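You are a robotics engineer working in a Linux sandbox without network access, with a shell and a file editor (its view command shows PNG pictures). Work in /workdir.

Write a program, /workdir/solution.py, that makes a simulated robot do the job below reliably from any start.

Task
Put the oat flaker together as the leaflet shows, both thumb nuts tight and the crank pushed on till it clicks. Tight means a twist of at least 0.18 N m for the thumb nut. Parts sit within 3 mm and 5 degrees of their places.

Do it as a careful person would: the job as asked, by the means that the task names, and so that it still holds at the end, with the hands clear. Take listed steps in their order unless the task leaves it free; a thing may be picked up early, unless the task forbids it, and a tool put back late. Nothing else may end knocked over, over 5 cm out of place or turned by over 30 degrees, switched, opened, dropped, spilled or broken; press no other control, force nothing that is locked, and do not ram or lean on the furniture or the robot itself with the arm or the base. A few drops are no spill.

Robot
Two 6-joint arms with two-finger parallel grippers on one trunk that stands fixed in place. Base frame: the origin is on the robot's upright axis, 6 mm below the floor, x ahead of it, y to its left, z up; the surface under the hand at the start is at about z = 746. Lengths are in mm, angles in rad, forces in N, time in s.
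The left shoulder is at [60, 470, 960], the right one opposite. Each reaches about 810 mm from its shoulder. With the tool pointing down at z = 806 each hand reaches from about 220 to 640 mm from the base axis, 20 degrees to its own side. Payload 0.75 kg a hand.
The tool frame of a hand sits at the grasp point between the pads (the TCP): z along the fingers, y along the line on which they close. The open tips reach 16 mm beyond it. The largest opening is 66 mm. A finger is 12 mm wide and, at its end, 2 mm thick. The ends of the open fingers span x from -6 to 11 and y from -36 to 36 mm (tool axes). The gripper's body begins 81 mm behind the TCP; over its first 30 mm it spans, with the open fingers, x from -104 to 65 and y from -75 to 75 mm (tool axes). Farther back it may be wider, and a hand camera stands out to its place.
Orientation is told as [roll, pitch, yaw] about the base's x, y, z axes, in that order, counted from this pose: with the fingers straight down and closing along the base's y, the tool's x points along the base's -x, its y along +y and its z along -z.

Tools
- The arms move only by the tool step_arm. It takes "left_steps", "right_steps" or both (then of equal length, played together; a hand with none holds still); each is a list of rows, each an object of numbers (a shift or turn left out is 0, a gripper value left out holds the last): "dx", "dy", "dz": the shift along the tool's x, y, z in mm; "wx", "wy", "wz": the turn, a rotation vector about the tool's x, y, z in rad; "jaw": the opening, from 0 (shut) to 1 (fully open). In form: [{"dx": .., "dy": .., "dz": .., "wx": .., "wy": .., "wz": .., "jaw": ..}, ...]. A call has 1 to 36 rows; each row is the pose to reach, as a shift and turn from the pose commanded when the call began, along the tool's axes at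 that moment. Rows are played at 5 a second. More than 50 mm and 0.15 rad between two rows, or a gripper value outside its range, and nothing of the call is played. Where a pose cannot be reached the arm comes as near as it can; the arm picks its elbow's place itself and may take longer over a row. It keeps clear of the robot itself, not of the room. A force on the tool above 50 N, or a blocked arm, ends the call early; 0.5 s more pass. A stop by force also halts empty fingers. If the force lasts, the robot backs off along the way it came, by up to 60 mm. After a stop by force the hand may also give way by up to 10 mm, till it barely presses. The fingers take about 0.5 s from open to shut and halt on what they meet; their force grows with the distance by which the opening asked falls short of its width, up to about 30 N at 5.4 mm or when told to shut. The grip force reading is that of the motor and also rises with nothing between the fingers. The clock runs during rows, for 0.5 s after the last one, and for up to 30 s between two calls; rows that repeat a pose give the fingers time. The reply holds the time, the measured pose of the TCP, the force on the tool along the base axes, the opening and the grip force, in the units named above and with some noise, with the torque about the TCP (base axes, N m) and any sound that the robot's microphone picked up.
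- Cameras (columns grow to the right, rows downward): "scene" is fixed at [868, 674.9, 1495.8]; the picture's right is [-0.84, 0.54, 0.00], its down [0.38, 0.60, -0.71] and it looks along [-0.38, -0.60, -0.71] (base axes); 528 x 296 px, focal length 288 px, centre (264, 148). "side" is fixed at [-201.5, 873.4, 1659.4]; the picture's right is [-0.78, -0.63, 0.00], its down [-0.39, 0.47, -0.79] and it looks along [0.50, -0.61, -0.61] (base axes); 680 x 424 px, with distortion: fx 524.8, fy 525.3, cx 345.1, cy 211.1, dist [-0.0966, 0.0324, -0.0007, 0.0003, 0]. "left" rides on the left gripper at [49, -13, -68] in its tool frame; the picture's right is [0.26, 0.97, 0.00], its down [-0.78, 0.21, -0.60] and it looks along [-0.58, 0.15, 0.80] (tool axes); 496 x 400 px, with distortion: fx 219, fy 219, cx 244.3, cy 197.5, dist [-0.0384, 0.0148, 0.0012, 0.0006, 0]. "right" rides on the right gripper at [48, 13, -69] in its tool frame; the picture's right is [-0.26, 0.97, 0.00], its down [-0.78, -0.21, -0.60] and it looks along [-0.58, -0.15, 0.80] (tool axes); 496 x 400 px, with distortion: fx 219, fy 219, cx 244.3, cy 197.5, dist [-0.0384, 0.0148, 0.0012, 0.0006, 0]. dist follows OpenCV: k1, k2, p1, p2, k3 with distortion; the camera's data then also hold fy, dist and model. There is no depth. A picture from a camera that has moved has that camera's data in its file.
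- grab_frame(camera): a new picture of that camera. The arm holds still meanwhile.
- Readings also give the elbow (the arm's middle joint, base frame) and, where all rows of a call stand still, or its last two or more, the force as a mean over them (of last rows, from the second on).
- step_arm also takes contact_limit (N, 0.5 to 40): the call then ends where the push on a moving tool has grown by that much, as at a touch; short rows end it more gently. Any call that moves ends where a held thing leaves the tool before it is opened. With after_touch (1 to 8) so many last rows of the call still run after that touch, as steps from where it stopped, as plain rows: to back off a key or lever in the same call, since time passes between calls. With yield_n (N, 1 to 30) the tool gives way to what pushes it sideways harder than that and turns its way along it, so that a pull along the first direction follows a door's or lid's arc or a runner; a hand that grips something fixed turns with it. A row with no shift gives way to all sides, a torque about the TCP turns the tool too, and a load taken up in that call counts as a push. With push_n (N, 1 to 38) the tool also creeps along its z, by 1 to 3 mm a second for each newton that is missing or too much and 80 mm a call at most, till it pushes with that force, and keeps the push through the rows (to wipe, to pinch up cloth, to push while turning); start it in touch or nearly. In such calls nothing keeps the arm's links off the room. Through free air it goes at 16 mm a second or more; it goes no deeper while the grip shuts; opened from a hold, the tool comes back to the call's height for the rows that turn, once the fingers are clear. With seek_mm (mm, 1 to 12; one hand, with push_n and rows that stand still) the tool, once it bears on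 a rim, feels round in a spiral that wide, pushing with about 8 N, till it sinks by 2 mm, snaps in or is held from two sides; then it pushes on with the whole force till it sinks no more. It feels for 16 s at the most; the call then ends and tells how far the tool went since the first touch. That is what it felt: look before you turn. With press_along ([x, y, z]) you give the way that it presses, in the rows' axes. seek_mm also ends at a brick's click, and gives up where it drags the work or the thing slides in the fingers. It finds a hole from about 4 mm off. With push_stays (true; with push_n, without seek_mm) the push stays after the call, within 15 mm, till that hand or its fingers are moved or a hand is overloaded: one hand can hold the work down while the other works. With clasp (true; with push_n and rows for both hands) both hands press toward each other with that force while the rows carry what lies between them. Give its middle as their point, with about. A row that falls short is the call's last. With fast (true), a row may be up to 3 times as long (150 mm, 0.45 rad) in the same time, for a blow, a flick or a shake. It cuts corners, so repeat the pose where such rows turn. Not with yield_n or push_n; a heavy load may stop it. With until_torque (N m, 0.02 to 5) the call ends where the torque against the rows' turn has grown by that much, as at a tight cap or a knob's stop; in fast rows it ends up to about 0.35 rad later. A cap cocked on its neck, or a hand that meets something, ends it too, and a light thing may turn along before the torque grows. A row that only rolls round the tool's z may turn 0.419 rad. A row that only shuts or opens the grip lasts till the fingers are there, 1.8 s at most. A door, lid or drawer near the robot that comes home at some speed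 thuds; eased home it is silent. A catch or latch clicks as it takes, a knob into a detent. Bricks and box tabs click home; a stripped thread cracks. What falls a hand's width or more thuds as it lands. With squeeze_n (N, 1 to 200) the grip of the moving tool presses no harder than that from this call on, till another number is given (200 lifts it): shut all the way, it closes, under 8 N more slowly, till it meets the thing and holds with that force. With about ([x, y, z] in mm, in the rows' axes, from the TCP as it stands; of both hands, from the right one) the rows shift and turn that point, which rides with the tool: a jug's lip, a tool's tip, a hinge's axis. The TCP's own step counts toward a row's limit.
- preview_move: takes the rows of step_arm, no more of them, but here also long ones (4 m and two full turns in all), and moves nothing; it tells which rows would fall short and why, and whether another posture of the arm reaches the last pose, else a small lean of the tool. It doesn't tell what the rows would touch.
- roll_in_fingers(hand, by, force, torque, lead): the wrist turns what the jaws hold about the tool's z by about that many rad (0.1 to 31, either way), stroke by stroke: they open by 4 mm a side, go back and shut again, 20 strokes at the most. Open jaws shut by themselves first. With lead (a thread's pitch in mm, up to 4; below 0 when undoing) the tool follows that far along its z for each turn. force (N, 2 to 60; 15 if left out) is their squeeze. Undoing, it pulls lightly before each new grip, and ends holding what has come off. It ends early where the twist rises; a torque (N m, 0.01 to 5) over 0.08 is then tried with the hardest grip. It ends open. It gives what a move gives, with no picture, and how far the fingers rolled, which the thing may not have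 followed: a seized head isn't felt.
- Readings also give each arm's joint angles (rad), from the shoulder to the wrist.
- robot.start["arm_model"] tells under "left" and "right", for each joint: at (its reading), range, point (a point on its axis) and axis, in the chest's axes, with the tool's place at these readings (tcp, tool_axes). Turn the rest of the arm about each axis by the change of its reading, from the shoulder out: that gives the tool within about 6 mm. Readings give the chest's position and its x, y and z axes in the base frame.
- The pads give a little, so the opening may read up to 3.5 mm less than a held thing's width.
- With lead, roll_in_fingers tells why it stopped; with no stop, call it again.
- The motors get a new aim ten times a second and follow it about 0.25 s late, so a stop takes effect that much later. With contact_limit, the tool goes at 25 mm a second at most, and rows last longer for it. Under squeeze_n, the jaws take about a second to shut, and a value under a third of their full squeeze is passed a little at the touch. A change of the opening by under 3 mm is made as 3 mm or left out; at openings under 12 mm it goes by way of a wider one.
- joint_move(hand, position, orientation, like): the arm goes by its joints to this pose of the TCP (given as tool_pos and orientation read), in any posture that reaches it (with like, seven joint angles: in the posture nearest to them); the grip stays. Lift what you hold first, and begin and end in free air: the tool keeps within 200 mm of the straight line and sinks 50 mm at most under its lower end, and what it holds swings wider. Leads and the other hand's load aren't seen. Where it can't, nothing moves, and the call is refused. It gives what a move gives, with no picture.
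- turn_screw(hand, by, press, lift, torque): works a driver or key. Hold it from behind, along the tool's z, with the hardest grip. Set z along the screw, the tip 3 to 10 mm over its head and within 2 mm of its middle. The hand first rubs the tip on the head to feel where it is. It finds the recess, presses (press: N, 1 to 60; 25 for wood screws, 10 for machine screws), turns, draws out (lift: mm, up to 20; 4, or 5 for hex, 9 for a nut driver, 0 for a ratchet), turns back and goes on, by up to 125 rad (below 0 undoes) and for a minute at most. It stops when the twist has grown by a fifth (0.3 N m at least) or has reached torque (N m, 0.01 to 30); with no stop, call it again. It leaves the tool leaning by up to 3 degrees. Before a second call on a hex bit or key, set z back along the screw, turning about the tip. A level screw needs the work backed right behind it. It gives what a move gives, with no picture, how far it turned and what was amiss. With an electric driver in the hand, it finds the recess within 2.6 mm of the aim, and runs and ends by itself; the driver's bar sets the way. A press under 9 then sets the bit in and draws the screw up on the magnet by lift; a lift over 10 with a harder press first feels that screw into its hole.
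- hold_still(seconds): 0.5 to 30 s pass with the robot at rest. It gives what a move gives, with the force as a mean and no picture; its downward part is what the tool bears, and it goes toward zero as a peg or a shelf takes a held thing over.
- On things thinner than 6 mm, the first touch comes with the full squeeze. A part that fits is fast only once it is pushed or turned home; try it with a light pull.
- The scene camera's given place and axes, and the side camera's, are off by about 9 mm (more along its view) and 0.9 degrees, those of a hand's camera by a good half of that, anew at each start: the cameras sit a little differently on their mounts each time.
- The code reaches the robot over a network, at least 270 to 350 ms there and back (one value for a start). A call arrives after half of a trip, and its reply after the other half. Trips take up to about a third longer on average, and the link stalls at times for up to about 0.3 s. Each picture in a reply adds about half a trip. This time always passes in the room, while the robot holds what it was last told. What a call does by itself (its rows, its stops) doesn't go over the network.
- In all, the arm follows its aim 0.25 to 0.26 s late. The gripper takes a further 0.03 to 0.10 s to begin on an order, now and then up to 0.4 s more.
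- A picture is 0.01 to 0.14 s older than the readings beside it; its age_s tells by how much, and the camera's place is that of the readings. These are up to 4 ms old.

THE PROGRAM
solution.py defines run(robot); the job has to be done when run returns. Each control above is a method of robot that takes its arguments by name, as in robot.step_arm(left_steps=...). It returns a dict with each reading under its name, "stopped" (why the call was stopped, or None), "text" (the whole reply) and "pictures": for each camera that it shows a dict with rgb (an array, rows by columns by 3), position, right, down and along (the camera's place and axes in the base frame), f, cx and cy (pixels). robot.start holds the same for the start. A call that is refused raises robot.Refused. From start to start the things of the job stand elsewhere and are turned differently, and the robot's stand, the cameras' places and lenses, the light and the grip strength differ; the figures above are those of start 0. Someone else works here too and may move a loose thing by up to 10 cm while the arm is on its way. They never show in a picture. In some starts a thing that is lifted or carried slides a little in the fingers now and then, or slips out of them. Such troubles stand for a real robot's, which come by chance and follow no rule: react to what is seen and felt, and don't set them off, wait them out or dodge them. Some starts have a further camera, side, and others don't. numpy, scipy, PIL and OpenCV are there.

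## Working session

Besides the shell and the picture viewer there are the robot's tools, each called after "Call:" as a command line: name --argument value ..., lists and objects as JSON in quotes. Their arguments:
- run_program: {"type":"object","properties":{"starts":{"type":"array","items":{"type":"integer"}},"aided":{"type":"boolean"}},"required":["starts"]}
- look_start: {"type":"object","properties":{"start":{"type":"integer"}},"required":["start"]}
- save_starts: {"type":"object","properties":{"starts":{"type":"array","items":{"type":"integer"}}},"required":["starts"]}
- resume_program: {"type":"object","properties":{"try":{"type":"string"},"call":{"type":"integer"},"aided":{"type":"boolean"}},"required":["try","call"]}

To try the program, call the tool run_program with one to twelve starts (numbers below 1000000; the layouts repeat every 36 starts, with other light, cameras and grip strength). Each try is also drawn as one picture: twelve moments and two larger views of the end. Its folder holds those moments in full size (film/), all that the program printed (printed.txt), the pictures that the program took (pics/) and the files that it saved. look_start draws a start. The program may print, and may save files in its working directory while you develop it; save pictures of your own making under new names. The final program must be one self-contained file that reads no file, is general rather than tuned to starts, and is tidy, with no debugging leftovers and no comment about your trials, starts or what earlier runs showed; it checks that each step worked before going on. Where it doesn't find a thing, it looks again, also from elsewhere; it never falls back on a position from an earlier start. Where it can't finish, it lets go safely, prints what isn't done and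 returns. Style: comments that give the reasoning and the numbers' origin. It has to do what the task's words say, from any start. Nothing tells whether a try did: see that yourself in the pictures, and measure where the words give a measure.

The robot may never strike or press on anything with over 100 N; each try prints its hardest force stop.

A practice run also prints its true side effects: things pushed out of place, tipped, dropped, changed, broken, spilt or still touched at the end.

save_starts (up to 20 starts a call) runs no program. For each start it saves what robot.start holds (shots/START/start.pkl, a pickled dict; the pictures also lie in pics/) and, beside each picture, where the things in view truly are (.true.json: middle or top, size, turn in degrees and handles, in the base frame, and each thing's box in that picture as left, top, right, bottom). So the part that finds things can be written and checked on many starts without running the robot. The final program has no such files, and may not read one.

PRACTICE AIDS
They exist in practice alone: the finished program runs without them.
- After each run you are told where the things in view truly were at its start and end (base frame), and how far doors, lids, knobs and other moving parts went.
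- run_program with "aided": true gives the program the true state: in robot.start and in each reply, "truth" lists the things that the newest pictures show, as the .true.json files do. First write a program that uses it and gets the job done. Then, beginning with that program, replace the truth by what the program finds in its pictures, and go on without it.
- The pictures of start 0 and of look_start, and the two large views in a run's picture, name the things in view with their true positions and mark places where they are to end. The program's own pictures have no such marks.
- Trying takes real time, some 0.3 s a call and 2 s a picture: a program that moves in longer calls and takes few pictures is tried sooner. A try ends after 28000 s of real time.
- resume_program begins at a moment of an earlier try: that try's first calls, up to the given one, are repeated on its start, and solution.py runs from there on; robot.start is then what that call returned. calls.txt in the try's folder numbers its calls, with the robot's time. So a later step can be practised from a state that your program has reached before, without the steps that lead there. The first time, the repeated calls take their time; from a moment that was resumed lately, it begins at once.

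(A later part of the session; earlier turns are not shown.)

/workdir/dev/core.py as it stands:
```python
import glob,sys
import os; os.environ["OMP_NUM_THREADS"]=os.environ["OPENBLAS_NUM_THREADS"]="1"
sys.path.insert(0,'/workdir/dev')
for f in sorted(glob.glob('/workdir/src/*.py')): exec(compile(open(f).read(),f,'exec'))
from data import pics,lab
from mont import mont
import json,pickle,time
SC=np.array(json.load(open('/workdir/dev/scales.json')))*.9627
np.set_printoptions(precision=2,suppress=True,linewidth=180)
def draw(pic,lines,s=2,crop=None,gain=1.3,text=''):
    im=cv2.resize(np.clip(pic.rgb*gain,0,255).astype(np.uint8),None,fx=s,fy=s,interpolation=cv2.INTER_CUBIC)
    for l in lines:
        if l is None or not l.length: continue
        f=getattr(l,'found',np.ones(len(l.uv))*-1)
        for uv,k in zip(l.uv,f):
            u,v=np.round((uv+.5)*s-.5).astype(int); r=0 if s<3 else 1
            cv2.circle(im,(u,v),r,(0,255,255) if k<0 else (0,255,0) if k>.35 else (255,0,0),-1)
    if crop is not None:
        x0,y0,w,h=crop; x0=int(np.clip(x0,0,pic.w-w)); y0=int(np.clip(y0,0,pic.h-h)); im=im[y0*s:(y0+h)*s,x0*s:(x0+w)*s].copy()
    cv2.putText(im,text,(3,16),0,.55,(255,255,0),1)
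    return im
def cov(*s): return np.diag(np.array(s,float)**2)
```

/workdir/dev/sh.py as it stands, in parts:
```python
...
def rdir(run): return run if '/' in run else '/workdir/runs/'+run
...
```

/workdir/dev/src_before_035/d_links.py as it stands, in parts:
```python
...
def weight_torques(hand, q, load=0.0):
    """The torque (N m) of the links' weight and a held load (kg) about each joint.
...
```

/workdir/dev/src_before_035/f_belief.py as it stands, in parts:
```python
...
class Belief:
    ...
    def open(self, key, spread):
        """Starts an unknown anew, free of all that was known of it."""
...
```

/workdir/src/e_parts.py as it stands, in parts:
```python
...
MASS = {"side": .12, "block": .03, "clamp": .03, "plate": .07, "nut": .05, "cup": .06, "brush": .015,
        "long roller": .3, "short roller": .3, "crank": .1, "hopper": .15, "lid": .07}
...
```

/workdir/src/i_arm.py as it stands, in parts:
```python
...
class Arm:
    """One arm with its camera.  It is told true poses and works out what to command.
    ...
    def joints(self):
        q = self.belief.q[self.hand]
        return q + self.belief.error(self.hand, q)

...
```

Call:
run_program --starts '[16,18,23,24,25,26,27,30,31,33,34,35]' --aided true

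```text
start 16: the program ran to its end; ended at 2569 s after 935 calls; force stops 0; side effects: none; picture: runs/037_start16/film.png
truly, at the start (base frame, mm): flaker side middle [589.0, 329.0, 806.0], turned -90.0 degrees; bearing block middle [598.0, 209.0, 762.0], turned -90.0 degrees; bearing clamp middle [496.0, 210.0, 760.0], turned -90.0 degrees; flaker side middle [589.0, 274.0, 806.0], turned -90.0 degrees; bearing block middle [597.0, 149.0, 762.0], turned -90.0 degrees; bearing clamp middle [496.0, 150.0, 760.0], turned -90.0 degrees; flake cup middle [481.0, 321.0, 777.0], turned -90.0 degrees; top plate middle [386.0, 200.0, 759.0], turned 89.0 degrees; flaker brush middle [478.0, 258.0, 807.0], turned -90.0 degrees; short roller middle [383.0, -301.0, 773.0], turned -180.0 degrees; long roller middle [452.0, -312.0, 773.0], turned -180.0 degrees; hopper middle [536.0, -293.0, 793.0], turned 99.0 degrees; hopper lid middle [559.0, -426.0, 771.0], turned -117.0 degrees; thumb nut middle [422.0, 297.0, 761.0], turned 4.0 degrees; thumb nut middle [319.0, 192.0, 757.0], turned -155.0 degrees; crank middle [411.0, -430.0, 763.0], turned 0.0 degrees
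truly, at the end (base frame, mm): flaker side middle [512.0, -10.0, 818.0], turned -103.0 degrees; bearing block middle [490.0, -112.0, 853.0], turned 78.0 degrees; bearing clamp middle [490.0, -112.0, 869.0], turned -102.0 degrees; flaker side middle [490.0, -111.0, 818.0], turned 78.0 degrees; bearing block middle [512.0, -10.0, 853.0], turned -103.0 degrees; bearing clamp middle [512.0, -10.0, 869.0], turned -103.0 degrees; flake cup middle [501.0, -61.0, 789.0], turned -41.0 degrees; top plate middle [501.0, -62.0, 883.0], turned -102.0 degrees; flaker brush middle [471.0, 25.0, 824.0], turned -13.0 degrees; short roller middle [518.0, -62.0, 857.0], turned -12.0 degrees; long roller middle [483.0, -69.0, 857.0], turned 168.0 degrees; hopper middle [501.0, -61.0, 916.0], turned 179.0 degrees; hopper lid middle [501.0, -61.0, 967.0], turned 155.0 degrees; thumb nut middle [490.0, -111.0, 898.0], turned -1.0 degrees; thumb nut middle [512.0, -10.0, 898.0], turned -144.0 degrees; crank middle [468.0, -155.0, 824.0], turned -12.0 degrees
The oat flaker is together

start 18: the program ran to its end; ended at 2330 s after 872 calls; force stops 0; side effects: none; picture: runs/037_start18/film.png
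truly, at the start (base frame, mm): flaker side middle [570.0, 389.0, 810.0], turned -90.0 degrees; bearing block middle [580.0, 259.0, 763.0], turned -90.0 degrees; bearing clamp middle [470.0, 260.0, 761.0], turned -90.0 degrees; flaker side middle [570.0, 329.0, 810.0], turned -90.0 degrees; bearing block middle [571.0, 202.0, 763.0], turned -67.0 degrees; bearing clamp middle [439.0, 209.0, 761.0], turned -59.0 degrees; flake cup middle [453.0, 380.0, 779.0], turned -90.0 degrees; top plate middle [363.0, 240.0, 760.0], turned -90.0 degrees; flaker brush middle [450.0, 312.0, 811.0], turned -90.0 degrees; short roller middle [330.0, -306.0, 775.0], turned -178.0 degrees; long roller middle [405.0, -315.0, 775.0], turned -178.0 degrees; hopper middle [518.0, -238.0, 796.0], turned 67.0 degrees; hopper lid middle [508.0, -384.0, 772.0], turned -116.0 degrees; thumb nut middle [294.0, 219.0, 757.0], turned 136.0 degrees; thumb nut middle [342.0, 417.0, 763.0], turned 99.0 degrees; crank middle [364.0, -445.0, 764.0], turned 2.0 degrees
truly, at the end (base frame, mm): flaker side middle [492.0, -69.0, 823.0], turned -90.0 degrees; bearing block middle [491.0, 43.0, 861.0], turned -90.0 degrees; bearing clamp middle [491.0, -69.0, 879.0], turned 90.0 degrees; flaker side middle [491.0, 43.0, 823.0], turned -89.0 degrees; bearing block middle [491.0, -68.0, 861.0], turned 90.0 degrees; bearing clamp middle [491.0, 44.0, 879.0], turned -90.0 degrees; flake cup middle [492.0, -14.0, 792.0], turned -28.0 degrees; top plate middle [492.0, -12.0, 894.0], turned 90.0 degrees; flaker brush middle [389.0, 78.0, 756.0], turned 114.0 degrees; short roller middle [509.0, -12.0, 865.0], turned 0.0 degrees; long roller middle [474.0, -27.0, 865.0], turned -180.0 degrees; hopper middle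 [491.0, -13.0, 929.0], turned 128.0 degrees; hopper lid middle [492.0, -12.0, 984.0], turned 50.0 degrees; thumb nut middle [492.0, -69.0, 910.0], turned -45.0 degrees; thumb nut middle [491.0, 43.0, 910.0], turned -102.0 degrees; crank middle [477.0, -121.0, 829.0], turned 1.0 degrees
Not fitted: brush

start 23: the program ran to its end; ended at 2224 s after 864 calls; force stops 0; side effects: none; picture: runs/037_start23/film.png
truly, at the start (base frame, mm): flaker side middle [513.0, 344.0, 790.0], turned -86.0 degrees; bearing block middle [405.0, 326.0, 746.0], turned -150.0 degrees; bearing clamp middle [367.0, 397.0, 739.0], turned 89.0 degrees; flaker side middle [517.0, 288.0, 790.0], turned -86.0 degrees; bearing block middle [545.0, 167.0, 746.0], turned -139.0 degrees; bearing clamp middle [444.0, 184.0, 744.0], turned 71.0 degrees; flake cup middle [309.0, 290.0, 761.0], turned -171.0 degrees; top plate middle [328.0, 190.0, 743.0], turned -86.0 degrees; flaker brush middle [405.0, 263.0, 791.0], turned -86.0 degrees; short roller middle [351.0, -337.0, 757.0], turned -177.0 degrees; long roller middle [422.0, -344.0, 757.0], turned -177.0 degrees; hopper middle [547.0, -302.0, 777.0], turned -87.0 degrees; hopper lid middle [530.0, -444.0, 754.0], turned -149.0 degrees; thumb nut middle [258.0, 77.0, 740.0], turned 135.0 degrees; thumb nut middle [372.0, 87.0, 740.0], turned -70.0 degrees; crank middle [388.0, -467.0, 747.0], turned 3.0 degrees
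truly, at the end (base frame, mm): flaker side middle [468.0, -7.0, 803.0], turned -87.0 degrees; bearing block middle [468.0, -6.0, 838.0], turned -87.0 degrees; bearing clamp middle [468.0, -6.0, 855.0], turned -86.0 degrees; flaker side middle [474.0, -112.0, 803.0], turned 93.0 degrees; bearing block middle [474.0, -112.0, 838.0], turned -87.0 degrees; bearing clamp middle [474.0, -112.0, 855.0], turned 94.0 degrees; flake cup middle [472.0, -59.0, 773.0], turned 94.0 degrees; top plate middle [472.0, -59.0, 869.0], turned 93.0 degrees; flaker brush middle [418.0, 17.0, 809.0], turned 23.0 degrees; short roller middle [488.0, -57.0, 842.0], turned 3.0 degrees; long roller middle [455.0, -73.0, 842.0], turned -177.0 degrees; hopper middle [471.0, -59.0, 902.0], turned -139.0 degrees; hopper lid middle [471.0, -59.0, 954.0], turned 64.0 degrees; thumb nut middle [468.0, -7.0, 884.0], turned 8.0 degrees; thumb nut middle [474.0, -112.0, 884.0], turned -70.0 degrees; crank middle [463.0, -162.0, 808.0], turned 3.0 degrees
The oat flaker is together

start 24: the program ran to its end; ended at 2541 s after 936 calls; force stops 0; side effects: none; picture: runs/037_start24/film.png
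truly, at the start (base frame, mm): flaker side middle [543.0, 251.0, 793.0], turned -93.0 degrees; bearing block middle [629.0, 263.0, 741.0], turned -173.0 degrees; bearing clamp middle [415.0, 128.0, 744.0], turned 51.0 degrees; flaker side middle [540.0, 192.0, 793.0], turned -93.0 degrees; bearing block middle [543.0, 57.0, 746.0], turned -93.0 degrees; bearing clamp middle [551.0, 118.0, 744.0], turned 73.0 degrees; flake cup middle [426.0, 247.0, 762.0], turned -93.0 degrees; top plate middle [329.0, 113.0, 743.0], turned -93.0 degrees; flaker brush middle [419.0, 180.0, 793.0], turned -93.0 degrees; short roller middle [273.0, -434.0, 757.0], turned 174.0 degrees; long roller middle [346.0, -453.0, 757.0], turned 174.0 degrees; hopper middle [483.0, -429.0, 778.0], turned -96.0 degrees; hopper lid middle [474.0, -566.0, 755.0], turned -96.0 degrees; thumb nut middle [271.0, 248.0, 740.0], turned -144.0 degrees; thumb nut middle [397.0, 318.0, 740.0], turned -17.0 degrees; crank middle [290.0, -575.0, 747.0], turned -6.0 degrees
truly, at the end (base frame, mm): flaker side middle [450.0, -93.0, 806.0], turned -93.0 degrees; bearing block middle [444.0, -205.0, 843.0], turned 87.0 degrees; bearing clamp middle [444.0, -204.0, 861.0], turned -93.0 degrees; flaker side middle [444.0, -205.0, 806.0], turned -93.0 degrees; bearing block middle [450.0, -94.0, 843.0], turned 87.0 degrees; bearing clamp middle [450.0, -93.0, 861.0], turned 87.0 degrees; flake cup middle [448.0, -149.0, 775.0], turned 114.0 degrees; top plate middle [447.0, -149.0, 876.0], turned -93.0 degrees; flaker brush middle [400.0, -63.0, 812.0], turned 2.0 degrees; short roller middle [464.0, -148.0, 847.0], turned 177.0 degrees; long roller middle [429.0, -161.0, 847.0], turned 177.0 degrees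; hopper middle [447.0, -148.0, 911.0], turned 160.0 degrees; hopper lid middle [447.0, -148.0, 966.0], turned 50.0 degrees; thumb nut middle [444.0, -204.0, 892.0], turned -121.0 degrees; thumb nut middle [450.0, -93.0, 892.0], turned 85.0 degrees; crank middle [422.0, -255.0, 812.0], turned 176.0 degrees
The oat flaker is together

start 25: the program ran to its end; ended at 1962 s after 759 calls; force stops 0; side effects: none; picture: runs/037_start25/film.png
truly, at the start (base frame, mm): flaker side middle [619.0, 305.0, 810.0], turned -89.0 degrees; bearing block middle [632.0, 178.0, 764.0], turned -89.0 degrees; bearing clamp middle [396.0, 278.0, 762.0], turned -30.0 degrees; flaker side middle [621.0, 247.0, 810.0], turned -89.0 degrees; bearing block middle [634.0, 115.0, 764.0], turned -89.0 degrees; bearing clamp middle [519.0, 118.0, 762.0], turned 86.0 degrees; flake cup middle [505.0, 292.0, 779.0], turned -89.0 degrees; top plate middle [421.0, 153.0, 761.0], turned -89.0 degrees; flaker brush middle [504.0, 226.0, 811.0], turned -89.0 degrees; short roller middle [402.0, -320.0, 775.0], turned -177.0 degrees; long roller middle [476.0, -327.0, 775.0], turned -177.0 degrees; hopper middle [605.0, -284.0, 796.0], turned -87.0 degrees; hopper lid middle [617.0, -418.0, 772.0], turned -87.0 degrees; thumb nut middle [350.0, 114.0, 758.0], turned 119.0 degrees; thumb nut middle [570.0, 355.0, 760.0], turned 164.0 degrees; crank middle [439.0, -455.0, 765.0], turned 3.0 degrees
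truly, at the end (base frame, mm): flaker side middle [554.0, -45.0, 823.0], turned 92.0 degrees; bearing block middle [555.0, -45.0, 859.0], turned -88.0 degrees; bearing clamp middle [558.0, -153.0, 877.0], turned -88.0 degrees; flaker side middle [558.0, -153.0, 823.0], turned 92.0 degrees; bearing block middle [558.0, -153.0, 859.0], turned -88.0 degrees; bearing clamp middle [555.0, -44.0, 877.0], turned -89.0 degrees; flake cup middle [557.0, -99.0, 792.0], turned -128.0 degrees; top plate middle [556.0, -98.0, 891.0], turned -88.0 degrees; flaker brush middle [503.0, -19.0, 829.0], turned -12.0 degrees; short roller middle [574.0, -101.0, 864.0], turned 2.0 degrees; long roller middle [540.0, -111.0, 864.0], turned -178.0 degrees; hopper middle [556.0, -98.0, 926.0], turned -68.0 degrees; hopper lid middle [557.0, -98.0, 980.0], turned 18.0 degrees; thumb nut middle [555.0, -45.0, 907.0], turned 78.0 degrees; thumb nut middle [558.0, -154.0, 907.0], turned 36.0 degrees; crank middle [546.0, -203.0, 829.0], turned 2.0 degrees
The oat flaker is together

start 26: the program ran to its end; ended at 3405 s after 1421 calls; force stops 0; side effects: none; picture: runs/037_start26/film.png
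truly, at the start (base frame, mm): flaker side middle [595.0, 317.0, 794.0], turned -93.0 degrees; bearing block middle [598.0, 187.0, 746.0], turned -93.0 degrees; bearing clamp middle [441.0, 66.0, 739.0], turned -98.0 degrees; flaker side middle [592.0, 257.0, 794.0], turned -93.0 degrees; bearing block middle [664.0, 372.0, 741.0], turned 38.0 degrees; bearing clamp middle [485.0, 128.0, 744.0], turned -93.0 degrees; flake cup middle [478.0, 313.0, 762.0], turned -93.0 degrees; top plate middle [381.0, 179.0, 743.0], turned -93.0 degrees; flaker brush middle [471.0, 246.0, 794.0], turned -93.0 degrees; short roller middle [345.0, -335.0, 758.0], turned 177.0 degrees; long roller middle [419.0, -351.0, 758.0], turned 177.0 degrees; hopper middle [524.0, -279.0, 779.0], turned 98.0 degrees; hopper lid middle [537.0, -466.0, 755.0], turned -167.0 degrees; thumb nut middle [317.0, 252.0, 740.0], turned 123.0 degrees; thumb nut middle [369.0, 291.0, 745.0], turned -93.0 degrees; crank middle [367.0, -476.0, 747.0], turned -3.0 degrees
truly, at the end (base frame, mm): flaker side middle [497.0, -26.0, 807.0], turned -94.0 degrees; bearing block middle [490.0, -137.0, 844.0], turned -94.0 degrees; bearing clamp middle [491.0, -137.0, 862.0], turned -94.0 degrees; flaker side middle [491.0, -137.0, 807.0], turned 86.0 degrees; bearing block middle [497.0, -25.0, 844.0], turned 87.0 degrees; bearing clamp middle [498.0, -26.0, 862.0], turned -94.0 degrees; flake cup middle [496.0, -81.0, 775.0], turned -37.0 degrees; top plate middle [494.0, -82.0, 877.0], turned -93.0 degrees; flaker brush middle [471.0, 246.0, 794.0], turned -93.0 degrees; short roller middle [511.0, -81.0, 848.0], turned -4.0 degrees; long roller middle [476.0, -92.0, 848.0], turned -4.0 degrees; hopper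 middle [524.0, -279.0, 779.0], turned 98.0 degrees; hopper lid middle [537.0, -466.0, 755.0], turned -167.0 degrees; thumb nut middle [498.0, -26.0, 893.0], turned -27.0 degrees; thumb nut middle [505.0, -136.0, 895.0], turned 120.0 degrees; crank middle [367.0, -476.0, 747.0], turned -3.0 degrees
capped

start 27: the program ran to its end; ended at 2323 s after 859 calls; force stops 0; side effects: none; picture: runs/037_start27/film.png
truly, at the start (base frame, mm): flaker side middle [584.0, 254.0, 797.0], turned -98.0 degrees; bearing block middle [374.0, 31.0, 745.0], turned 83.0 degrees; bearing clamp middle [468.0, 141.0, 748.0], turned -98.0 degrees; flaker side middle [575.0, 195.0, 797.0], turned -98.0 degrees; bearing block middle [540.0, 64.0, 750.0], turned 128.0 degrees; bearing clamp middle [459.0, 78.0, 748.0], turned -98.0 degrees; flake cup middle [409.0, 245.0, 766.0], turned 172.0 degrees; top plate middle [361.0, 137.0, 747.0], turned -98.0 degrees; flaker brush middle [456.0, 195.0, 797.0], turned -98.0 degrees; short roller middle [265.0, -375.0, 762.0], turned 176.0 degrees; long roller middle [338.0, -392.0, 762.0], turned 176.0 degrees; hopper middle [483.0, -322.0, 782.0], turned 78.0 degrees; hopper lid middle [467.0, -501.0, 759.0], turned -94.0 degrees; thumb nut middle [432.0, 330.0, 747.0], turned 66.0 degrees; thumb nut middle [300.0, 234.0, 744.0], turned -48.0 degrees; crank middle [284.0, -514.0, 751.0], turned -4.0 degrees
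truly, at the end (base frame, mm): flaker side middle [458.0, -79.0, 809.0], turned -98.0 degrees; bearing block middle [442.0, -188.0, 846.0], turned 82.0 degrees; bearing clamp middle [442.0, -188.0, 864.0], turned 81.0 degrees; flaker side middle [442.0, -188.0, 809.0], turned 81.0 degrees; bearing block middle [458.0, -79.0, 846.0], turned 82.0 degrees; bearing clamp middle [458.0, -79.0, 864.0], turned -95.0 degrees; flake cup middle [451.0, -133.0, 779.0], turned -143.0 degrees; top plate middle [450.0, -133.0, 879.0], turned -100.0 degrees; flaker brush middle [412.0, -44.0, 816.0], turned -3.0 degrees; short roller middle [468.0, -133.0, 851.0], turned -9.0 degrees; long roller middle [431.0, -144.0, 851.0], turned 171.0 degrees; hopper middle [450.0, -134.0, 914.0], turned 38.0 degrees; hopper lid middle [450.0, -134.0, 968.0], turned -27.0 degrees; thumb nut middle [458.0, -79.0, 894.0], turned 154.0 degrees; thumb nut middle [442.0, -188.0, 894.0], turned 34.0 degrees; crank middle [417.0, -237.0, 815.0], turned 13.0 degrees
The oat flaker is together

start 30: the program ran to its end; ended at 2132 s after 808 calls; force stops 0; side effects: none; picture: runs/037_start30/film.png
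truly, at the start (base frame, mm): flaker side middle [547.0, 420.0, 796.0], turned -82.0 degrees; bearing block middle [591.0, 299.0, 751.0], turned -16.0 degrees; bearing clamp middle [508.0, 295.0, 749.0], turned -90.0 degrees; flaker side middle [555.0, 363.0, 796.0], turned -82.0 degrees; bearing block middle [583.0, 237.0, 751.0], turned -82.0 degrees; bearing clamp middle [459.0, 228.0, 749.0], turned 139.0 degrees; flake cup middle [342.0, 379.0, 766.0], turned -143.0 degrees; top plate middle [372.0, 251.0, 748.0], turned -82.0 degrees; flaker brush middle [445.0, 330.0, 796.0], turned -82.0 degrees; short roller middle [416.0, -239.0, 762.0], turned -172.0 degrees; long roller middle [489.0, -241.0, 762.0], turned -172.0 degrees; hopper middle [611.0, -189.0, 782.0], turned -82.0 degrees; hopper lid middle [633.0, -319.0, 759.0], turned -82.0 degrees; thumb nut middle [492.0, 160.0, 745.0], turned 150.0 degrees; thumb nut middle [324.0, 449.0, 745.0], turned 130.0 degrees; crank middle [463.0, -368.0, 752.0], turned 8.0 degrees
truly, at the end (base frame, mm): flaker side middle [528.0, -49.0, 808.0], turned 89.0 degrees; bearing block middle [529.0, 58.0, 844.0], turned 89.0 degrees; bearing clamp middle [527.0, -49.0, 861.0], turned -91.0 degrees; flaker side middle [530.0, 59.0, 808.0], turned -91.0 degrees; bearing block middle [527.0, -48.0, 844.0], turned -91.0 degrees; bearing clamp middle [529.0, 59.0, 861.0], turned 89.0 degrees; flake cup middle [529.0, 5.0, 778.0], turned -25.0 degrees; top plate middle [528.0, 4.0, 875.0], turned 89.0 degrees; flaker brush middle [481.0, 86.0, 815.0], turned 6.0 degrees; short roller middle [545.0, 5.0, 848.0], turned -1.0 degrees; long roller middle [512.0, -7.0, 848.0], turned 179.0 degrees; hopper middle [528.0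, 4.0, 909.0], turned -94.0 degrees; hopper lid middle [528.0, 4.0, 961.0], turned 8.0 degrees; thumb nut middle [530.0, 58.0, 891.0], turned 113.0 degrees; thumb nut middle [528.0, -48.0, 891.0], turned -134.0 degrees; crank middle [513.0, -97.0, 814.0], turned -1.0 degrees
The oat flaker is together

start 31: the program ran to its end; ended at 2398 s after 923 calls; force stops 0; side effects: none; picture: runs/037_start31/film.png
truly, at the start (base frame, mm): flaker side middle [625.0, 239.0, 799.0], turned -100.0 degrees; bearing block middle [620.0, 89.0, 752.0], turned -107.0 degrees; bearing clamp middle [552.0, 127.0, 750.0], turned 165.0 degrees; flaker side middle [615.0, 181.0, 799.0], turned -100.0 degrees; bearing block middle [602.0, 48.0, 752.0], turned -100.0 degrees; bearing clamp middle [488.0, 126.0, 750.0], turned -30.0 degrees; flake cup middle [473.0, 269.0, 768.0], turned 11.0 degrees; top plate middle [398.0, 128.0, 749.0], turned -100.0 degrees; flaker brush middle [495.0, 184.0, 799.0], turned -100.0 degrees; short roller middle [279.0, -365.0, 764.0], turned 173.0 degrees; long roller middle [350.0, -386.0, 764.0], turned 173.0 degrees; hopper middle [486.0, -367.0, 784.0], turned -97.0 degrees; hopper lid middle [458.0, -503.0, 761.0], turned 112.0 degrees; thumb nut middle [350.0, 268.0, 746.0], turned -169.0 degrees; thumb nut middle [328.0, 135.0, 746.0], turned -150.0 degrees; crank middle [291.0, -506.0, 753.0], turned -7.0 degrees
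truly, at the end (base frame, mm): flaker side middle [491.0, -89.0, 812.0], turned 81.0 degrees; bearing block middle [491.0, -89.0, 848.0], turned 81.0 degrees; bearing clamp middle [472.0, -199.0, 866.0], turned 80.0 degrees; flaker side middle [473.0, -198.0, 812.0], turned -100.0 degrees; bearing block middle [472.0, -199.0, 848.0], turned 81.0 degrees; bearing clamp middle [491.0, -89.0, 866.0], turned -96.0 degrees; flake cup middle [482.0, -144.0, 781.0], turned -34.0 degrees; top plate middle [481.0, -144.0, 881.0], turned -100.0 degrees; flaker brush middle [444.0, -54.0, 818.0], turned -20.0 degrees; short roller middle [500.0, -144.0, 853.0], turned -10.0 degrees; long roller middle [462.0, -153.0, 853.0], turned 170.0 degrees; hopper middle [481.0, -144.0, 916.0], turned 16.0 degrees; hopper lid middle [481.0, -144.0, 970.0], turned 88.0 degrees; thumb nut middle [472.0, -198.0, 897.0], turned 127.0 degrees; thumb nut middle [491.0, -89.0, 897.0], turned 104.0 degrees; crank middle [445.0, -246.0, 817.0], turned 170.0 degrees
The oat flaker is together

start 33: the program ran to its end; ended at 1432 s after 550 calls; force stops 0; side effects: none; picture: runs/037_start33/film.png
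truly, at the start (base frame, mm): flaker side middle [442.0, 358.0, 801.0], turned -83.0 degrees; bearing block middle [493.0, 252.0, 757.0], turned -147.0 degrees; bearing clamp middle [366.0, 227.0, 755.0], turned -83.0 degrees; flaker side middle [449.0, 303.0, 801.0], turned -83.0 degrees; bearing block middle [474.0, 180.0, 757.0], turned -83.0 degrees; bearing clamp middle [354.0, 157.0, 755.0], turned 98.0 degrees; flake cup middle [336.0, 335.0, 772.0], turned -83.0 degrees; top plate middle [260.0, 210.0, 754.0], turned -90.0 degrees; flaker brush middle [341.0, 272.0, 801.0], turned -83.0 degrees; short roller middle [382.0, -311.0, 768.0], turned -160.0 degrees; long roller middle [451.0, -297.0, 768.0], turned -160.0 degrees; hopper middle [556.0, -222.0, 787.0], turned -70.0 degrees; hopper lid middle [605.0, -341.0, 765.0], turned -70.0 degrees; thumb nut middle [487.0, 465.0, 751.0], turned 125.0 degrees; thumb nut middle [437.0, 239.0, 756.0], turned -54.0 degrees; crank middle [453.0, -423.0, 758.0], turned 20.0 degrees
truly, at the end (base frame, mm): flaker side middle [468.0, -50.0, 813.0], turned 103.0 degrees; bearing block middle [468.0, -51.0, 848.0], turned -78.0 degrees; bearing clamp middle [368.0, 226.0, 755.0], turned -83.0 degrees; flaker side middle [446.0, 50.0, 813.0], turned -77.0 degrees; bearing block middle [445.0, 51.0, 848.0], turned 103.0 degrees; bearing clamp middle [357.0, 157.0, 755.0], turned 98.0 degrees; flake cup middle [458.0, 1.0, 784.0], turned -46.0 degrees; top plate middle [262.0, 209.0, 754.0], turned -90.0 degrees; flaker brush middle [344.0, 271.0, 801.0], turned -82.0 degrees; short roller middle [472.0, 4.0, 852.0], turned 12.0 degrees; long roller middle [449.0, -292.0, 768.0], turned -160.0 degrees; hopper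 middle [557.0, -222.0, 787.0], turned -70.0 degrees; hopper lid middle [605.0, -341.0, 765.0], turned -70.0 degrees; thumb nut middle [487.0, 465.0, 751.0], turned 125.0 degrees; thumb nut middle [440.0, 238.0, 756.0], turned -54.0 degrees; crank middle [453.0, -423.0, 758.0], turned 20.0 degrees
Not fitted: long roller, left clamp, right clamp, plate, left nut, right nut, hopper, lid, crank, brush

start 34: the program ran to its end; ended at 770 s after 315 calls; force stops 0; side effects: none; picture: runs/037_start34/film.png
truly, at the start (base frame, mm): flaker side middle [501.0, 421.0, 795.0], turned -88.0 degrees; bearing block middle [516.0, 299.0, 750.0], turned -88.0 degrees; bearing clamp middle [412.0, 295.0, 748.0], turned -88.0 degrees; flaker side middle [504.0, 365.0, 795.0], turned -88.0 degrees; bearing block middle [519.0, 238.0, 750.0], turned -88.0 degrees; bearing clamp middle [429.0, 237.0, 748.0], turned 56.0 degrees; flake cup middle [392.0, 407.0, 765.0], turned -88.0 degrees; top plate middle [312.0, 271.0, 747.0], turned -88.0 degrees; flaker brush middle [391.0, 343.0, 795.0], turned -88.0 degrees; short roller middle [382.0, -280.0, 761.0], turned -173.0 degrees; long roller middle [453.0, -282.0, 761.0], turned -173.0 degrees; hopper middle [575.0, -233.0, 781.0], turned -83.0 degrees; hopper lid middle [558.0, -388.0, 758.0], turned 23.0 degrees; thumb nut middle [318.0, 375.0, 749.0], turned 122.0 degrees; thumb nut middle [307.0, 142.0, 744.0], turned -14.0 degrees; crank middle [426.0, -407.0, 751.0], turned 7.0 degrees
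truly, at the end (base frame, mm): flaker side middle [491.0, -43.0, 807.0], turned -85.0 degrees; bearing block middle [491.0, -44.0, 842.0], turned 94.0 degrees; bearing clamp middle [413.0, 294.0, 748.0], turned -88.0 degrees; flaker side middle [482.0, 62.0, 807.0], turned 95.0 degrees; bearing block middle [482.0, 62.0, 842.0], turned -86.0 degrees; bearing clamp middle [482.0, 61.0, 859.0], turned -85.0 degrees; flake cup middle [486.0, 10.0, 777.0], turned -24.0 degrees; top plate middle [313.0, 271.0, 747.0], turned -88.0 degrees; flaker brush middle [392.0, 343.0, 795.0], turned -88.0 degrees; short roller middle [503.0, 11.0, 846.0], turned 5.0 degrees; long roller middle [471.0, -3.0, 846.0], turned 5.0 degrees; hopper middle [575.0, -232.0, 781.0], turned -83.0 degrees; hopper lid middle [558.0, -387.0, 758.0], turned 23.0 degrees; thumb nut middle [318.0, 375.0, 749.0], turned 122.0 degrees; thumb nut middle [277.0, 98.0, 744.0], turned -16.0 degrees; crank middle [426.0, -407.0, 751.0], turned 7.0 degrees
Not fitted: right clamp, plate, left nut, right nut, hopper, lid, crank, brush

start 35: the program ran to its end; ended at 2205 s after 838 calls; force stops 0; side effects: none; picture: runs/037_start35/film.png
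truly, at the start (base frame, mm): flaker side middle [530.0, 365.0, 796.0], turned -85.0 degrees; bearing block middle [542.0, 242.0, 750.0], turned -28.0 degrees; bearing clamp middle [445.0, 229.0, 748.0], turned -85.0 degrees; flaker side middle [536.0, 306.0, 796.0], turned -85.0 degrees; bearing block middle [539.0, 181.0, 750.0], turned -81.0 degrees; bearing clamp middle [451.0, 166.0, 748.0], turned -85.0 degrees; flake cup middle [417.0, 344.0, 766.0], turned -85.0 degrees; top plate middle [343.0, 200.0, 747.0], turned -85.0 degrees; flaker brush middle [421.0, 278.0, 797.0], turned -85.0 degrees; short roller middle [323.0, -282.0, 762.0], turned 179.0 degrees; long roller middle [396.0, -295.0, 762.0], turned 179.0 degrees; hopper middle [528.0, -261.0, 782.0], turned -91.0 degrees; hopper lid middle [509.0, -395.0, 759.0], turned -67.0 degrees; thumb nut middle [646.0, 376.0, 744.0], turned 173.0 degrees; thumb nut middle [303.0, 340.0, 749.0], turned -82.0 degrees; crank middle [350.0, -419.0, 751.0], turned -1.0 degrees
truly, at the end (base frame, mm): flaker side middle [486.0, -95.0, 809.0], turned -90.0 degrees; bearing block middle [485.0, 14.0, 846.0], turned 91.0 degrees; bearing clamp middle [485.0, 14.0, 863.0], turned 91.0 degrees; flaker side middle [485.0, 14.0, 809.0], turned -90.0 degrees; bearing block middle [486.0, -95.0, 846.0], turned 90.0 degrees; bearing clamp middle [486.0, -95.0, 863.0], turned 91.0 degrees; flake cup middle [486.0, -40.0, 778.0], turned -29.0 degrees; top plate middle [485.0, -40.0, 878.0], turned 90.0 degrees; flaker brush middle [434.0, 41.0, 815.0], turned 21.0 degrees; short roller middle [503.0, -39.0, 850.0], turned 1.0 degrees; long roller middle [468.0, -53.0, 850.0], turned -180.0 degrees; hopper middle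 [485.0, -40.0, 912.0], turned -137.0 degrees; hopper lid middle [485.0, -40.0, 966.0], turned -172.0 degrees; thumb nut middle [485.0, 14.0, 893.0], turned 61.0 degrees; thumb nut middle [486.0, -95.0, 893.0], turned -62.0 degrees; crank middle [471.0, -146.0, 815.0], turned 1.0 degrees
The oat flaker is together
```

```bash
cd /workdir; cp -r src dev/src_before_038; cat dev/tr.sh; W=700 dev/tr.sh $(ls runs | grep ^037_)
```

```text
#!/bin/bash
# tr.sh RUN...: only what went wrong (retries, jams, troubles), repeats folded
for r in "$@"; do echo "== $r"; grep -E "ENTRY [a-z ]* [1-9] depth|TROUBLE|FORGET|TEXT|NOLINE|JAM|UNSEEN|SLID|STRAYED|TWIST False|PULL|REFUSED|Error|VERIFY.*(False|None)" /workdir/runs/$r/log.txt | grep -v "heard: snap" | sed -E 's/^ *([0-9]+) +[0-9.]+ +/\1 /; s/ +/ /g; s/\[ /[/g; s/(NOLINE).*/\1/; s/(VERIFY.*(False|None)).*/\1/; s/; the commanded pose.*//; s/TEXT step_arm //; s/TROUBLE /!/; s/ depth .*\// /; s/ of [0-9.]*$//' | awk '{n=$1; $1=""; if(seen[$0]++<2) printf "%s%s; ",n,substr($0,1,110)}END{print ""}' | cut -c1-${W:-900}; done
== 037_start16
139 JAM right side 120.63 105.29; 386 JAM plate 8.08 0.00; 617 ENTRY right nut 1 9.6 of 8.1 aside 2.4; 635 !the fingers have lost the right nut; 636 NOLINE; 636 NOLINE; 637 VERIFY right nut None; 637 VERIFY right nut None; 640 VERIFY right nut False; 640 VERIFY right nut False; 643 FORGET nut; 643 !the right nut is not in its seat; 655 !the right arm can't go straight there; 668 UNSEEN nut [None]; 687 !the right arm can't go straight there; 
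== 037_start18
191 FORGET block; 191 !things are not where they were; 764 stopped in row 6 (right hand): the held thing left the tool; 764 !the crank has left the fingers; 766 FORGET crank; 806 FORGET brush; 806 !things are not where they were; 836 VERIFY brush False; 836 VERIFY brush False; 839 VERIFY brush None; 842 VERIFY brush None; 842 FORGET brush; 842 !the brush is not in its seat; 846 !no grip takes a brush to its place; 850 !no grip takes a brush to its place; 
== 037_start23
225 JAM right block 41.62 22.73; 366 JAM right clamp 22.36 17.32; 371 JAM right clamp 9.03 3.00; 
== 037_start24
260 FORGET block; 260 !no grip takes a block to its place; 809 UNSEEN hopper [None]; 
== 037_start25
365 JAM left clamp 24.25 18.49; 
== 037_start26
193 FORGET block; 193 !things are not where they were; 364 JAM plate 10.64 0.00; 592 VERIFY right nut False; 592 VERIFY right nut False; 598 FORGET nut; 598 !the right nut is not in its seat; 787 !no nut is to be seen; 951 !no nut is to be seen; 
== 037_start27
218 FORGET block; 218 !things are not where they were; 
== 037_start30
306 JAM left clamp 9.26 3.00; 319 !the fingers closed to 0 mm on the clamp; 323 FORGET clamp; 323 !things are not where they were; 
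== 037_start31
886 UNSEEN crank [None]; 896 UNSEEN crank [None]; 
== 037_start33
102 JAM left side 39.60 35.45; 109 SLID [435.94 7.2 771.8 ] 13.96; 170 ENTRY right side 1 9.5 of 10.0 aside 1.8; 231 FORGET block; 334 !things are not where they were; 344 STRAYED; 347 SLID [439.94 4.05 767.46] 13.54; 360 !things are not where they were; 369 STRAYED; 372 SLID [440.5 4.57 767.28] 13.52; 397 SLID [440.67 4.47 767.02] 13.47; 423 SLID [440.93 4.73 766.92] 13.48; 448 SLID [441.23 4.45 766.83] 13.53; 475 SLID [441.32 4.5 766.77] 13.52; 500 SLID [441.51 4.67 766.77] 13.54; 526 SLID [441.69 4.81 766.76] 13.55; 
== 037_start34
116 FORGET nut; 176 JAM left block 41.33 33.91; 222 JAM right block 41.11 33.55; 311 VERIFY left clamp None; 311 VERIFY left clamp None; 315 !the left arm finds no clear way; 315 !the left arm finds no clear way; 
== 037_start35
170 JAM left block 41.66 33.78; 
```

```bash
cd /workdir; for r in runs/037_*; do echo ${r#runs/037_start} $(grep -hE "FELT|ENTRY (left|right) nut|TWIST|ENTRY crank|SEAT crank|PULL|VERIFY crank" $r/log.txt | awk '{$1="";$2=""; print}' | sed 's/ENTRY //; s/ nut//; s/depth //; s/height //; s/ of [0-9.]*//; s/aside/a/; s/FELT/F/; s/left/l/; s/right/r/; s/TWIST/T/; s/VERIFY crank/V/; s/SEAT crank/S/' | tr '\n' '|' | cut -c1-520) P $(grep -h PRESS $r/log.txt | awk '$5=="True"{print $4}'); done
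```

```text
16 F 0.3| l 0 -0.4/6.2/6.3 a 1.5| T True 7.47 r 37.50 11| F -5.5| r 0 -3.3/-0.8/-0.7 a 3.1| F -5.3| r 1 2.2/9.7/9.6 a 2.4| F 0.5| r 0 0.3/5.8/5.9 a 0.6| T True 7.53 r 7.50 29| crank 0 3.2/3.2/10.1 a 0.3| S -0.4| V True up 1.5 a 2.2 angle 1.5| P 11
18 F -3.8| l 0 -0.3/4.3/6.7 a 1.2| T True 8.25 l 22.50 13| F -0.0| r 0 4.7/4.7/6.8 a 1.3| T True 8.25 r 15.00 15| crank 0 1.6/6.2/9.0 a 1.1| S 0.4| V True up 1.2 a 2.1 angle 0.7| P 11
23 F -0.3| l 0 0.5/6.4/6.4 a 0.4| T True 8.36 r 30.00 13| F 0.7| r 0 0.0/3.7/5.6 a 0.2| T True 8.31 r 0.00 29| crank 0 0.4/9.3/9.9 a 2.4| S 0.2| V True up 1.0 a 2.2 angle 1.3| P 17
24 F 1.0| l 0 -0.2/7.1/7.1 a 0.8| T True 7.33 r 0.00 29| F 1.1| r 0 0.3/2.5/7.3 a 0.7| T True 7.56 r 0.00 29| crank 0 3.0/8.2/10.1 a 0.5| S 0.4| V True up 0.1 a 2.3 angle 0.7| P 17
25 F -0.0| l 0 0.1/8.1/8.1 a 0.8| T True 5.22 r 37.50 9| F -0.7| r 0 2.3/8.4/8.4 a 0.3| T True 5.33 r 15.00 15| crank 0 0.8/7.8/8.6 a 0.8| S 0.4| V True up 0.2 a 2.4 angle 1.4| P 11
26 F 0.5| l 0 1.1/8.1/8.1 a 1.7| T True 7.58 r 30.00 11| F -4.0| r 0 -4.1/0.6/0.9 a 5.5| P
27 F 0.2| l 0 6.2/6.2/6.3 a 0.1| T True 8.28 r 7.50 27| F 0.7| r 0 4.4/4.4/7.1 a 0.2| T True 8.25 r 0.00 29| crank 0 2.7/7.0/8.4 a 1.1| S 0.1| V True up 0.2 a 2.7 angle 1.3| P 8
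30 F -0.8| l 0 5.3/5.3/8.0 a 0.4| T True 5.58 l 30.00 13| F -0.5| r 0 -0.4/8.0/7.9 a 0.7| T True 8.14 r 37.50 11| crank 0 1.3/7.5/9.3 a 3.2| S 0.1| V True up 1.3 a 1.8 angle 1.5| P 11
31 F 2.1| l 0 4.8/4.8/7.5 a 0.3| T True 8.33 r 7.50 21| F 2.1| r 0 4.1/4.1/7.9 a 0.6| T True 8.33 r 0.00 29| crank 0 5.9/5.9/10.1 a 1.0| S -0.3| V True up -0.4 a 1.9 angle 1.1| P 11
33 P
34 P
35 F -0.3| l 0 0.2/6.8/6.9 a 0.8| T True 8.36 l 37.50 13| F -0.4| r 0 -0.3/4.0/5.4 a 0.7| T True 8.14 r 7.50 27| crank 0 1.9/7.4/9.1 a 2.4| S 0.7| V True up 1.8 a 2.2 angle 0.9| P 11
```

```bash
cd /workdir; f=runs/037_start26/log.txt; n=$(grep -n "ENTRY right nut" $f | head -1 | cut -d: -f1); m=$(grep -n "attempt right nut" $f | head -1 | cut -d: -f1); sed -n $m,$((n+12))p $f | grep -vE "match (block|clamp|cup|long|short|.*tray|brush|lid|hopper|crank)|\[498.0, -26" | cut -c1-150 | awk 'NR<3 || NR>22'
```

```text
 555 1451.9 CHECKPOINT attempt right nut cpu 101
 555 1451.9 TAKE nut left cost 2.6 tilt 52 w 24.8 spot None
 564 1472.8   match nut* share 0.61 len 235 seen 0.91 sur 1.0 [-0.04  1.04 -0.79] [ 1.01  0.45 -0.1 ]
 564 1472.8   match nut* share 0.62 len 235 seen 0.91 sur 0.4 [-0.05  1.34 -0.87] [ 1.2   0.31 -0.05]
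 564 1472.8   match nut* share 0.62 len 237 seen 0.91 sur 1.2 [-0.07  1.31 -0.86] [1.14 0.53 5.53]
 564 1472.8   match nut* share 0.65 len 270 seen 0.92 sur 1.2 [-0.07  1.63 -0.93] [ 1.26  0.47 17.22]
 564 1472.8   load [12.21  0.02 17.68] doubt [0.33 0.21 0.57 1.56 0.5  1.32]
 565 1481.8   move left v28 to [ 490.8 -131.8  927.6] err [-3.9 -0.5 -2.1] [ 0.   0.2 -0.1] w 24.8 F [1.8, -2.7, 3.6]
 566 1486.7   move right v42 to [ 512.8 -208.2  948.9] err [-0.2  0.7 -1. ] [-0.1  0.2 -0.4] w 65.6 F [-11.5, -0.6, 0.5]
 567 1488.2   move left v6 to [ 492.7 -130.7  922.6] err [-2.1  0.6 -2.1] [0.2 0.2 0.1] w 24.8 F [-2.9, 2.9, 0.8]
 568 1489.6   move left v6 to [ 494.1 -129.8  919.1] err [-0.6  1.5 -5.7] [0.2 0.6 0.2] w 24.8 F [-13.0, 19.2, 0.2]
 569 1491.1   move left v6 to [ 494.1 -130.   919.2] err [-0.6  1.2 -5.6] [0.5 0.6 0.3] w 24.8 F [-12.0, 18.8, -0.7]
 570 1491.1 PIC 135 left
 570 1491.1   TRUTH thumb nut [500.0, -25.0, 893.0] yaw -26.00 tilt 0 [884.0, 902.0]
 570 1491.1   TRUTH thumb nut [496.0, -136.0, 906.0] yaw 130.00 tilt 0 [897.0, 915.0]
 570 1491.1   match nut* share 0.50 len 235 seen 0.92 sur 0.7 [-0.31  0.28 -0.08] [0.69 0.74 0.02]
 570 1491.1   match nut* share 0.52 len 232 seen 0.91 sur 0.3 [-0.1   0.13 -0.13] [0.59 0.59 0.01]
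 570 1491.1   match nut* share 0.54 len 235 seen 0.91 sur 1.6 [ 0.11 -0.08 -0.21] [0.72 0.25 7.94]
 570 1491.1   match nut* share 0.55 len 232 seen 0.91 sur 1.2 [ 0.96 -0.97 -0.49] [ -0.25   0.5  -16.51]
 571 1491.1 PIC 136 right
 571 1491.1   TRUTH thumb nut [500.0, -25.0, 893.0] yaw -26.00 tilt 0 [884.0, 902.0]
 571 1491.1   TRUTH thumb nut [496.0, -136.0, 906.0] yaw 130.00 tilt 0 [897.0, 915.0]
 571 1491.1   match plate share 0.71 len 332 seen 0.63 sur 4.0 [ 1.12 -0.12 -0.28] [ 0.08  0.11 -0.02]
 571 1491.1   match nut* share 0.38 len 130 seen 0.66 sur 1.8 [ 1.02 -0.52  0.07] [-0.43 -0.39  1.25]
 571 1491.1   load [12.31  0.04 17.9 ] doubt [0.4  0.22 0.72 3.19 0.58 2.47]
 572 1494.8   move left v6 to [ 488.8 -127.6  917.3] err [-2.8 -2.2 -5.7] [ 0.5  0.2 -0.2] w 24.8 F [18.6, -26.9, -6.1]
 573 1496.5   move left v6 to [ 487.9 -126.8  917.5] err [-3.7 -1.4 -5.5] [ 0.5  0.3 -0.2] w 24.8 F [8.0, -14.1, -7.0]
 574 1498.2   move left v6 to [ 496.8 -122.3  929.4] err [5.2 3.1 6.3] [-0.3 -0.5  0.3] w 24.8 F [2.6, -3.2, -5.5]
 575 1500.7   move left v4 to [ 495.6 -120.9  914.1] err [4.  4.6 0.5] [0.2 0.1 0.5] w 24.8 F [-5.6, 11.4, 6.7]
 576 1503.0   move left v2 to [ 495.6 -121.1  914.2] err [ 4.   4.4 -4.9] [0.7 0.2 0.2] w 24.8 F [-14.1, 20.5, 0.9]
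 576 1503.0 FELT -4.0
 577 1504.9   move left v6 to [ 498.1 -124.5  915.1] err [ 3.3  5.4 -3.4] [0.7 0.3 0.5] w 24.8 F [-15.8, 23.0, 2.1]
 578 1506.5   move left v6 to [ 498.9 -126.5  915.4] err [ 4.1  3.3 -3.2] [0.2 0.1 0.3] w 24.8 F [-10.9, 16.5, 1.4]
 579 1508.3   move left v6 to [ 490.6 -132.6  924.1] err [-4.2 -2.7  5.5] [-0.4 -0.2 -0.2] w 24.8 F [3.2, -4.6, -5.9]
 580 1511.6   move left v2 to [ 492.6 -134.1  918.4] err [-2.2 -4.2  8.9] [-1.3 -0.9 -0.5] w 24.8 F [5.1, -9.6, 10.3]
 581 1514.3    at [-1.51  0.03 13.8 ]
 582 1516.8    at [-0.48 -1.8  13.93]
 583 1519.3    at [-0.92  0.09 13.96]
 584 1521.8    at [-0.73  0.35 13.99]
 585 1524.2    at [ 1.88  0.99 14.01]
 586 1526.8    at [4.7  2.94 9.11]
 587 1529.3   move left v2 to [ 499.8 -127.7  913.6] err [ 0.2 -0.6  8.2] [-0.5 -0.5 -0.1] w 24.8 F [14.2, -18.3, 0.7]
 587 1529.3 ENTRY right nut 0 depth -4.1/0.6/0.9 of 9.1 aside 5.5
 588 1534.0   move right v42 to [ 339.9 -374.9 1066.9] err [-0.1  1.1 -3.1] [0.3 0.1 0. ] w 65.6 F [7.4, 1.1, 3.0]
 589 1535.7   move left v2 to [ 500.3 -129.2  913.6] err [ 0.7 -2.1  2.7] [-0.4 -0.3 -0.1] w 24.8 F [-13.5, 17.6, 1.2]
 589 1535.7 SEAT right nut height 8.8
 590 1537.6   grip left 40.8 -> 40.8
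 591 1540.8   move left v6 to [ 485.1 -110.   958.6] err [-1.5 -1.  -2. ] [ 0.1 -0.1 -0.4] w 40.8 F [12.6, -18.0, -1.8]
 592 1540.8 PIC 137 left
 592 1540.8   TRUTH thumb nut [505.0, -136.0, 895.0] yaw 120.00 tilt 31 [879.0, 912.0]
 592 1540.8   match nut share 0.20 len 235 seen 0.83 sur 3.1 [ 2.26  5.25 -3.42] [1.77 1.01 0.18]
 592 1540.8 VERIFY right nut False up -0.1 aside 3.8 angle 0.1
 592 1540.8   match nut share 0.23 len 257 seen 0.94 sur 2.7 [ 3.75  2.2  -4.75] [-2.62  0.15 -0.02]
 592 1540.8 VERIFY right nut False up 2.7 aside 9.4 angle 0.5
```

```bash
cd /workdir/dev; cat > t41.py <<'E'
from sh import *
np.set_printoptions(precision=0,suppress=True,linewidth=200)
L=[eval(l) for l in open(rdir(sys.argv[1])+'/joints.txt')]
idx=[i for i,r in enumerate(L) if r[4]==sys.argv[2]]
for i in idx[int(sys.argv[3]):int(sys.argv[4]) or None]:
    h,aim,q,F,k=L[i]; q=np.array(q); tau=weight_torques(h,q,MASS[k]); d=Arm.DRAG+Arm.DRAG_PER_TORQUE*abs(tau)
    print(h[0],q[:5]*1e3,'dq',(q-L[i-1][2])[:5]*1e3,'lead',(aim-q+Arm.SAG*tau)[:5]*1e3)
print('drag',d*1e3)
E
python t41.py 037_start26 nut -15 0;  python t41.py 037_start16 nut 16 38
```

```text
l [-979. 1012.  619.  207.  646.] dq [-159.  257. -972. -330. -912.] lead [ -1.  28. -19.  -4.  14.]
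l [-977. 1019.  621.  213.  641.] dq [-1175.   458.  -797.  -827.  -662.] lead [ 10.  28. -25.  -8.  10.]
l [-973. 1025.  619.  205.  640.] dq [ 4.  6. -3. -8. -0.] lead [  8.  26. -26.   0.  11.]
l [-975. 1030.  606.  210.  652.] dq [ -1.   5. -13.   5.  12.] lead [  4.  22. -17.  -3.   1.]
l [-941.  971.  733.  -34.  551.] dq [  34.  -59.  127. -243. -101.] lead [ 14. -28.  13. -10.  -3.]
l [-941.  964.  746.  -39.  546.] dq [ 0. -7. 13. -6. -5.] lead [ 17. -26.   5.  -6.   0.]
l [-927.  953.  738.  -41.  546.] dq [ 14. -12.  -7.  -2.   0.] lead [  6. -17. -13.  -4.  -0.]
l [-928.  962.  765.  -39.  523.] dq [ -1.   9.  27.   3. -24.] lead [-11.  30.  -1.  -8.  -1.]
l [-927.  967.  750.  -42.  540.] dq [  0.   6. -15.  -3.  17.] lead [-11.  19. -17.  -4.   1.]
l [-928.  994.  694.  -36.  570.] dq [ -1.  27. -56.   6.  30.] lead [-10.  29. -30.  -8.   4.]
l [-928. 1003.  681.  -43.  566.] dq [  0.   9. -13.  -7.  -3.] lead [-14.  23. -20.  -2.   2.]
l [-942.  989.  686.  -38.  564.] dq [-15. -15.   5.   5.  -2.] lead [ -3.  -9. -27.  -5.   9.]
l [-939.  995.  704.  -53.  519.] dq [  3.   7.  18. -15. -45.] lead [14. 37. -2.  8. 26.]
l [-925. 1004.  695.  -60.  536.] dq [14.  8. -9. -7. 17.] lead [-7. -3.  5.  1.  3.]
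l [-926. 1016.  669.  -59.  553.] dq [-1240.  1231. -1119.   -90. -1028.] lead [-6. 19. -8.  1.  5.]
drag [ 4. 18. 11.  4.  5.  8.]
l [-892.  855. 1000. -385.  409.] dq [ -1.  17.   3. -18. -16.] lead [-6. 20. -6. -3.  3.]
l [-892.  854.  997. -386.  418.] dq [ 1. -0. -3. -2. 10.] lead [ -3. -17.  -7.   9.   1.]
l [-889.  878.  950. -352.  440.] dq [  3.  23. -47.  35.  22.] lead [-7. 16. -9. -0.  2.]
l [-889.  880.  936. -344.  450.] dq [ -0.   2. -14.   8.  10.] lead [-10. -19.   3.  -9.  -8.]
l [-899.  868.  946. -361.  440.] dq [-10. -11.   9. -17. -10.] lead [ -2. -12.  -2.   6.   2.]
l [-896.  873.  958. -388.  416.] dq [  2.   4.  12. -27. -25.] lead [ 9. 29. -5. 15.  8.]
l [-887.  880.  948. -384.  425.] dq [  9.   8. -10.   3.  10.] lead [ 6. 26.  7. -7. -5.]
l [-887.  878.  937. -349.  456.] dq [ -0.  -3. -11.  35.  31.] lead [  3. -15. -13.   1.   1.]
l [-892.  864.  940. -344.  455.] dq [ -4. -14.   3.   5.  -0.] lead [ -5. -13.  -5.   5.   2.]
l [-966.  824. 1015.  239.  400.] dq [-74. -40.  75. 583. -55.] lead [ -5. -11.  -1.  -0.  -2.]
l [-967.  837. 1026.  255.  382.] dq [ -2.  13.  12.  16. -18.] lead [ 5. 18. -1. -4. -6.]
l [-963.  834. 1026.  233.  385.] dq [  5.  -3.   0. -22.   3.] lead [  4. -14.  -7.  12.   0.]
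l [-963.  854.  991.  245.  407.] dq [ -0.  20. -35.  12.  22.] lead [  1.  18. -18. -12.   1.]
l [-963.  857.  982.  236.  420.] dq [-0.  3. -9. -9. 13.] lead [ -1.  16. -13.  -4. -11.]
l [-964.  857.  980.  239.  422.] dq [-1.  0. -1.  3.  2.] lead [ -2.  -3. -15.  -8. -12.]
l [-962.  862.  982.  241.  398.] dq [  1.   5.   1.   2. -24.] lead [ -1.  21.   2.   2. -10.]
l [-962.  863. 1005.  247.  374.] dq [  0.   1.  23.   5. -24.] lead [ -6. -17.   4.   8.  -4.]
r [ 333. 1034.  939.  -93.  371.] dq [  2. -89.  33.  18.  69.] lead [ -2. -20.   8.   4.   3.]
r [ 738.  681. 1664. -483. 1400.] dq [ 406. -352.  724. -390. 1029.] lead [ 5. 15. -9. -6. 10.]
r [ 739.  756. 1635. -491. 1363.] dq [  1.  75. -29.  -9. -37.] lead [-8. 10. -1. -3. -4.]
r [ 736.  762. 1639. -495. 1342.] dq [ -3.   6.   4.  -4. -21.] lead [-7. 17.  1.  1.  5.]
r [  85.  343. 2194. 1021.  824.] dq [   5. -137.   -1. -137.   77.] lead [  5. -11.  -1.   5.   2.]
drag [ 4. 11.  6.  5.  4.  8.]
```

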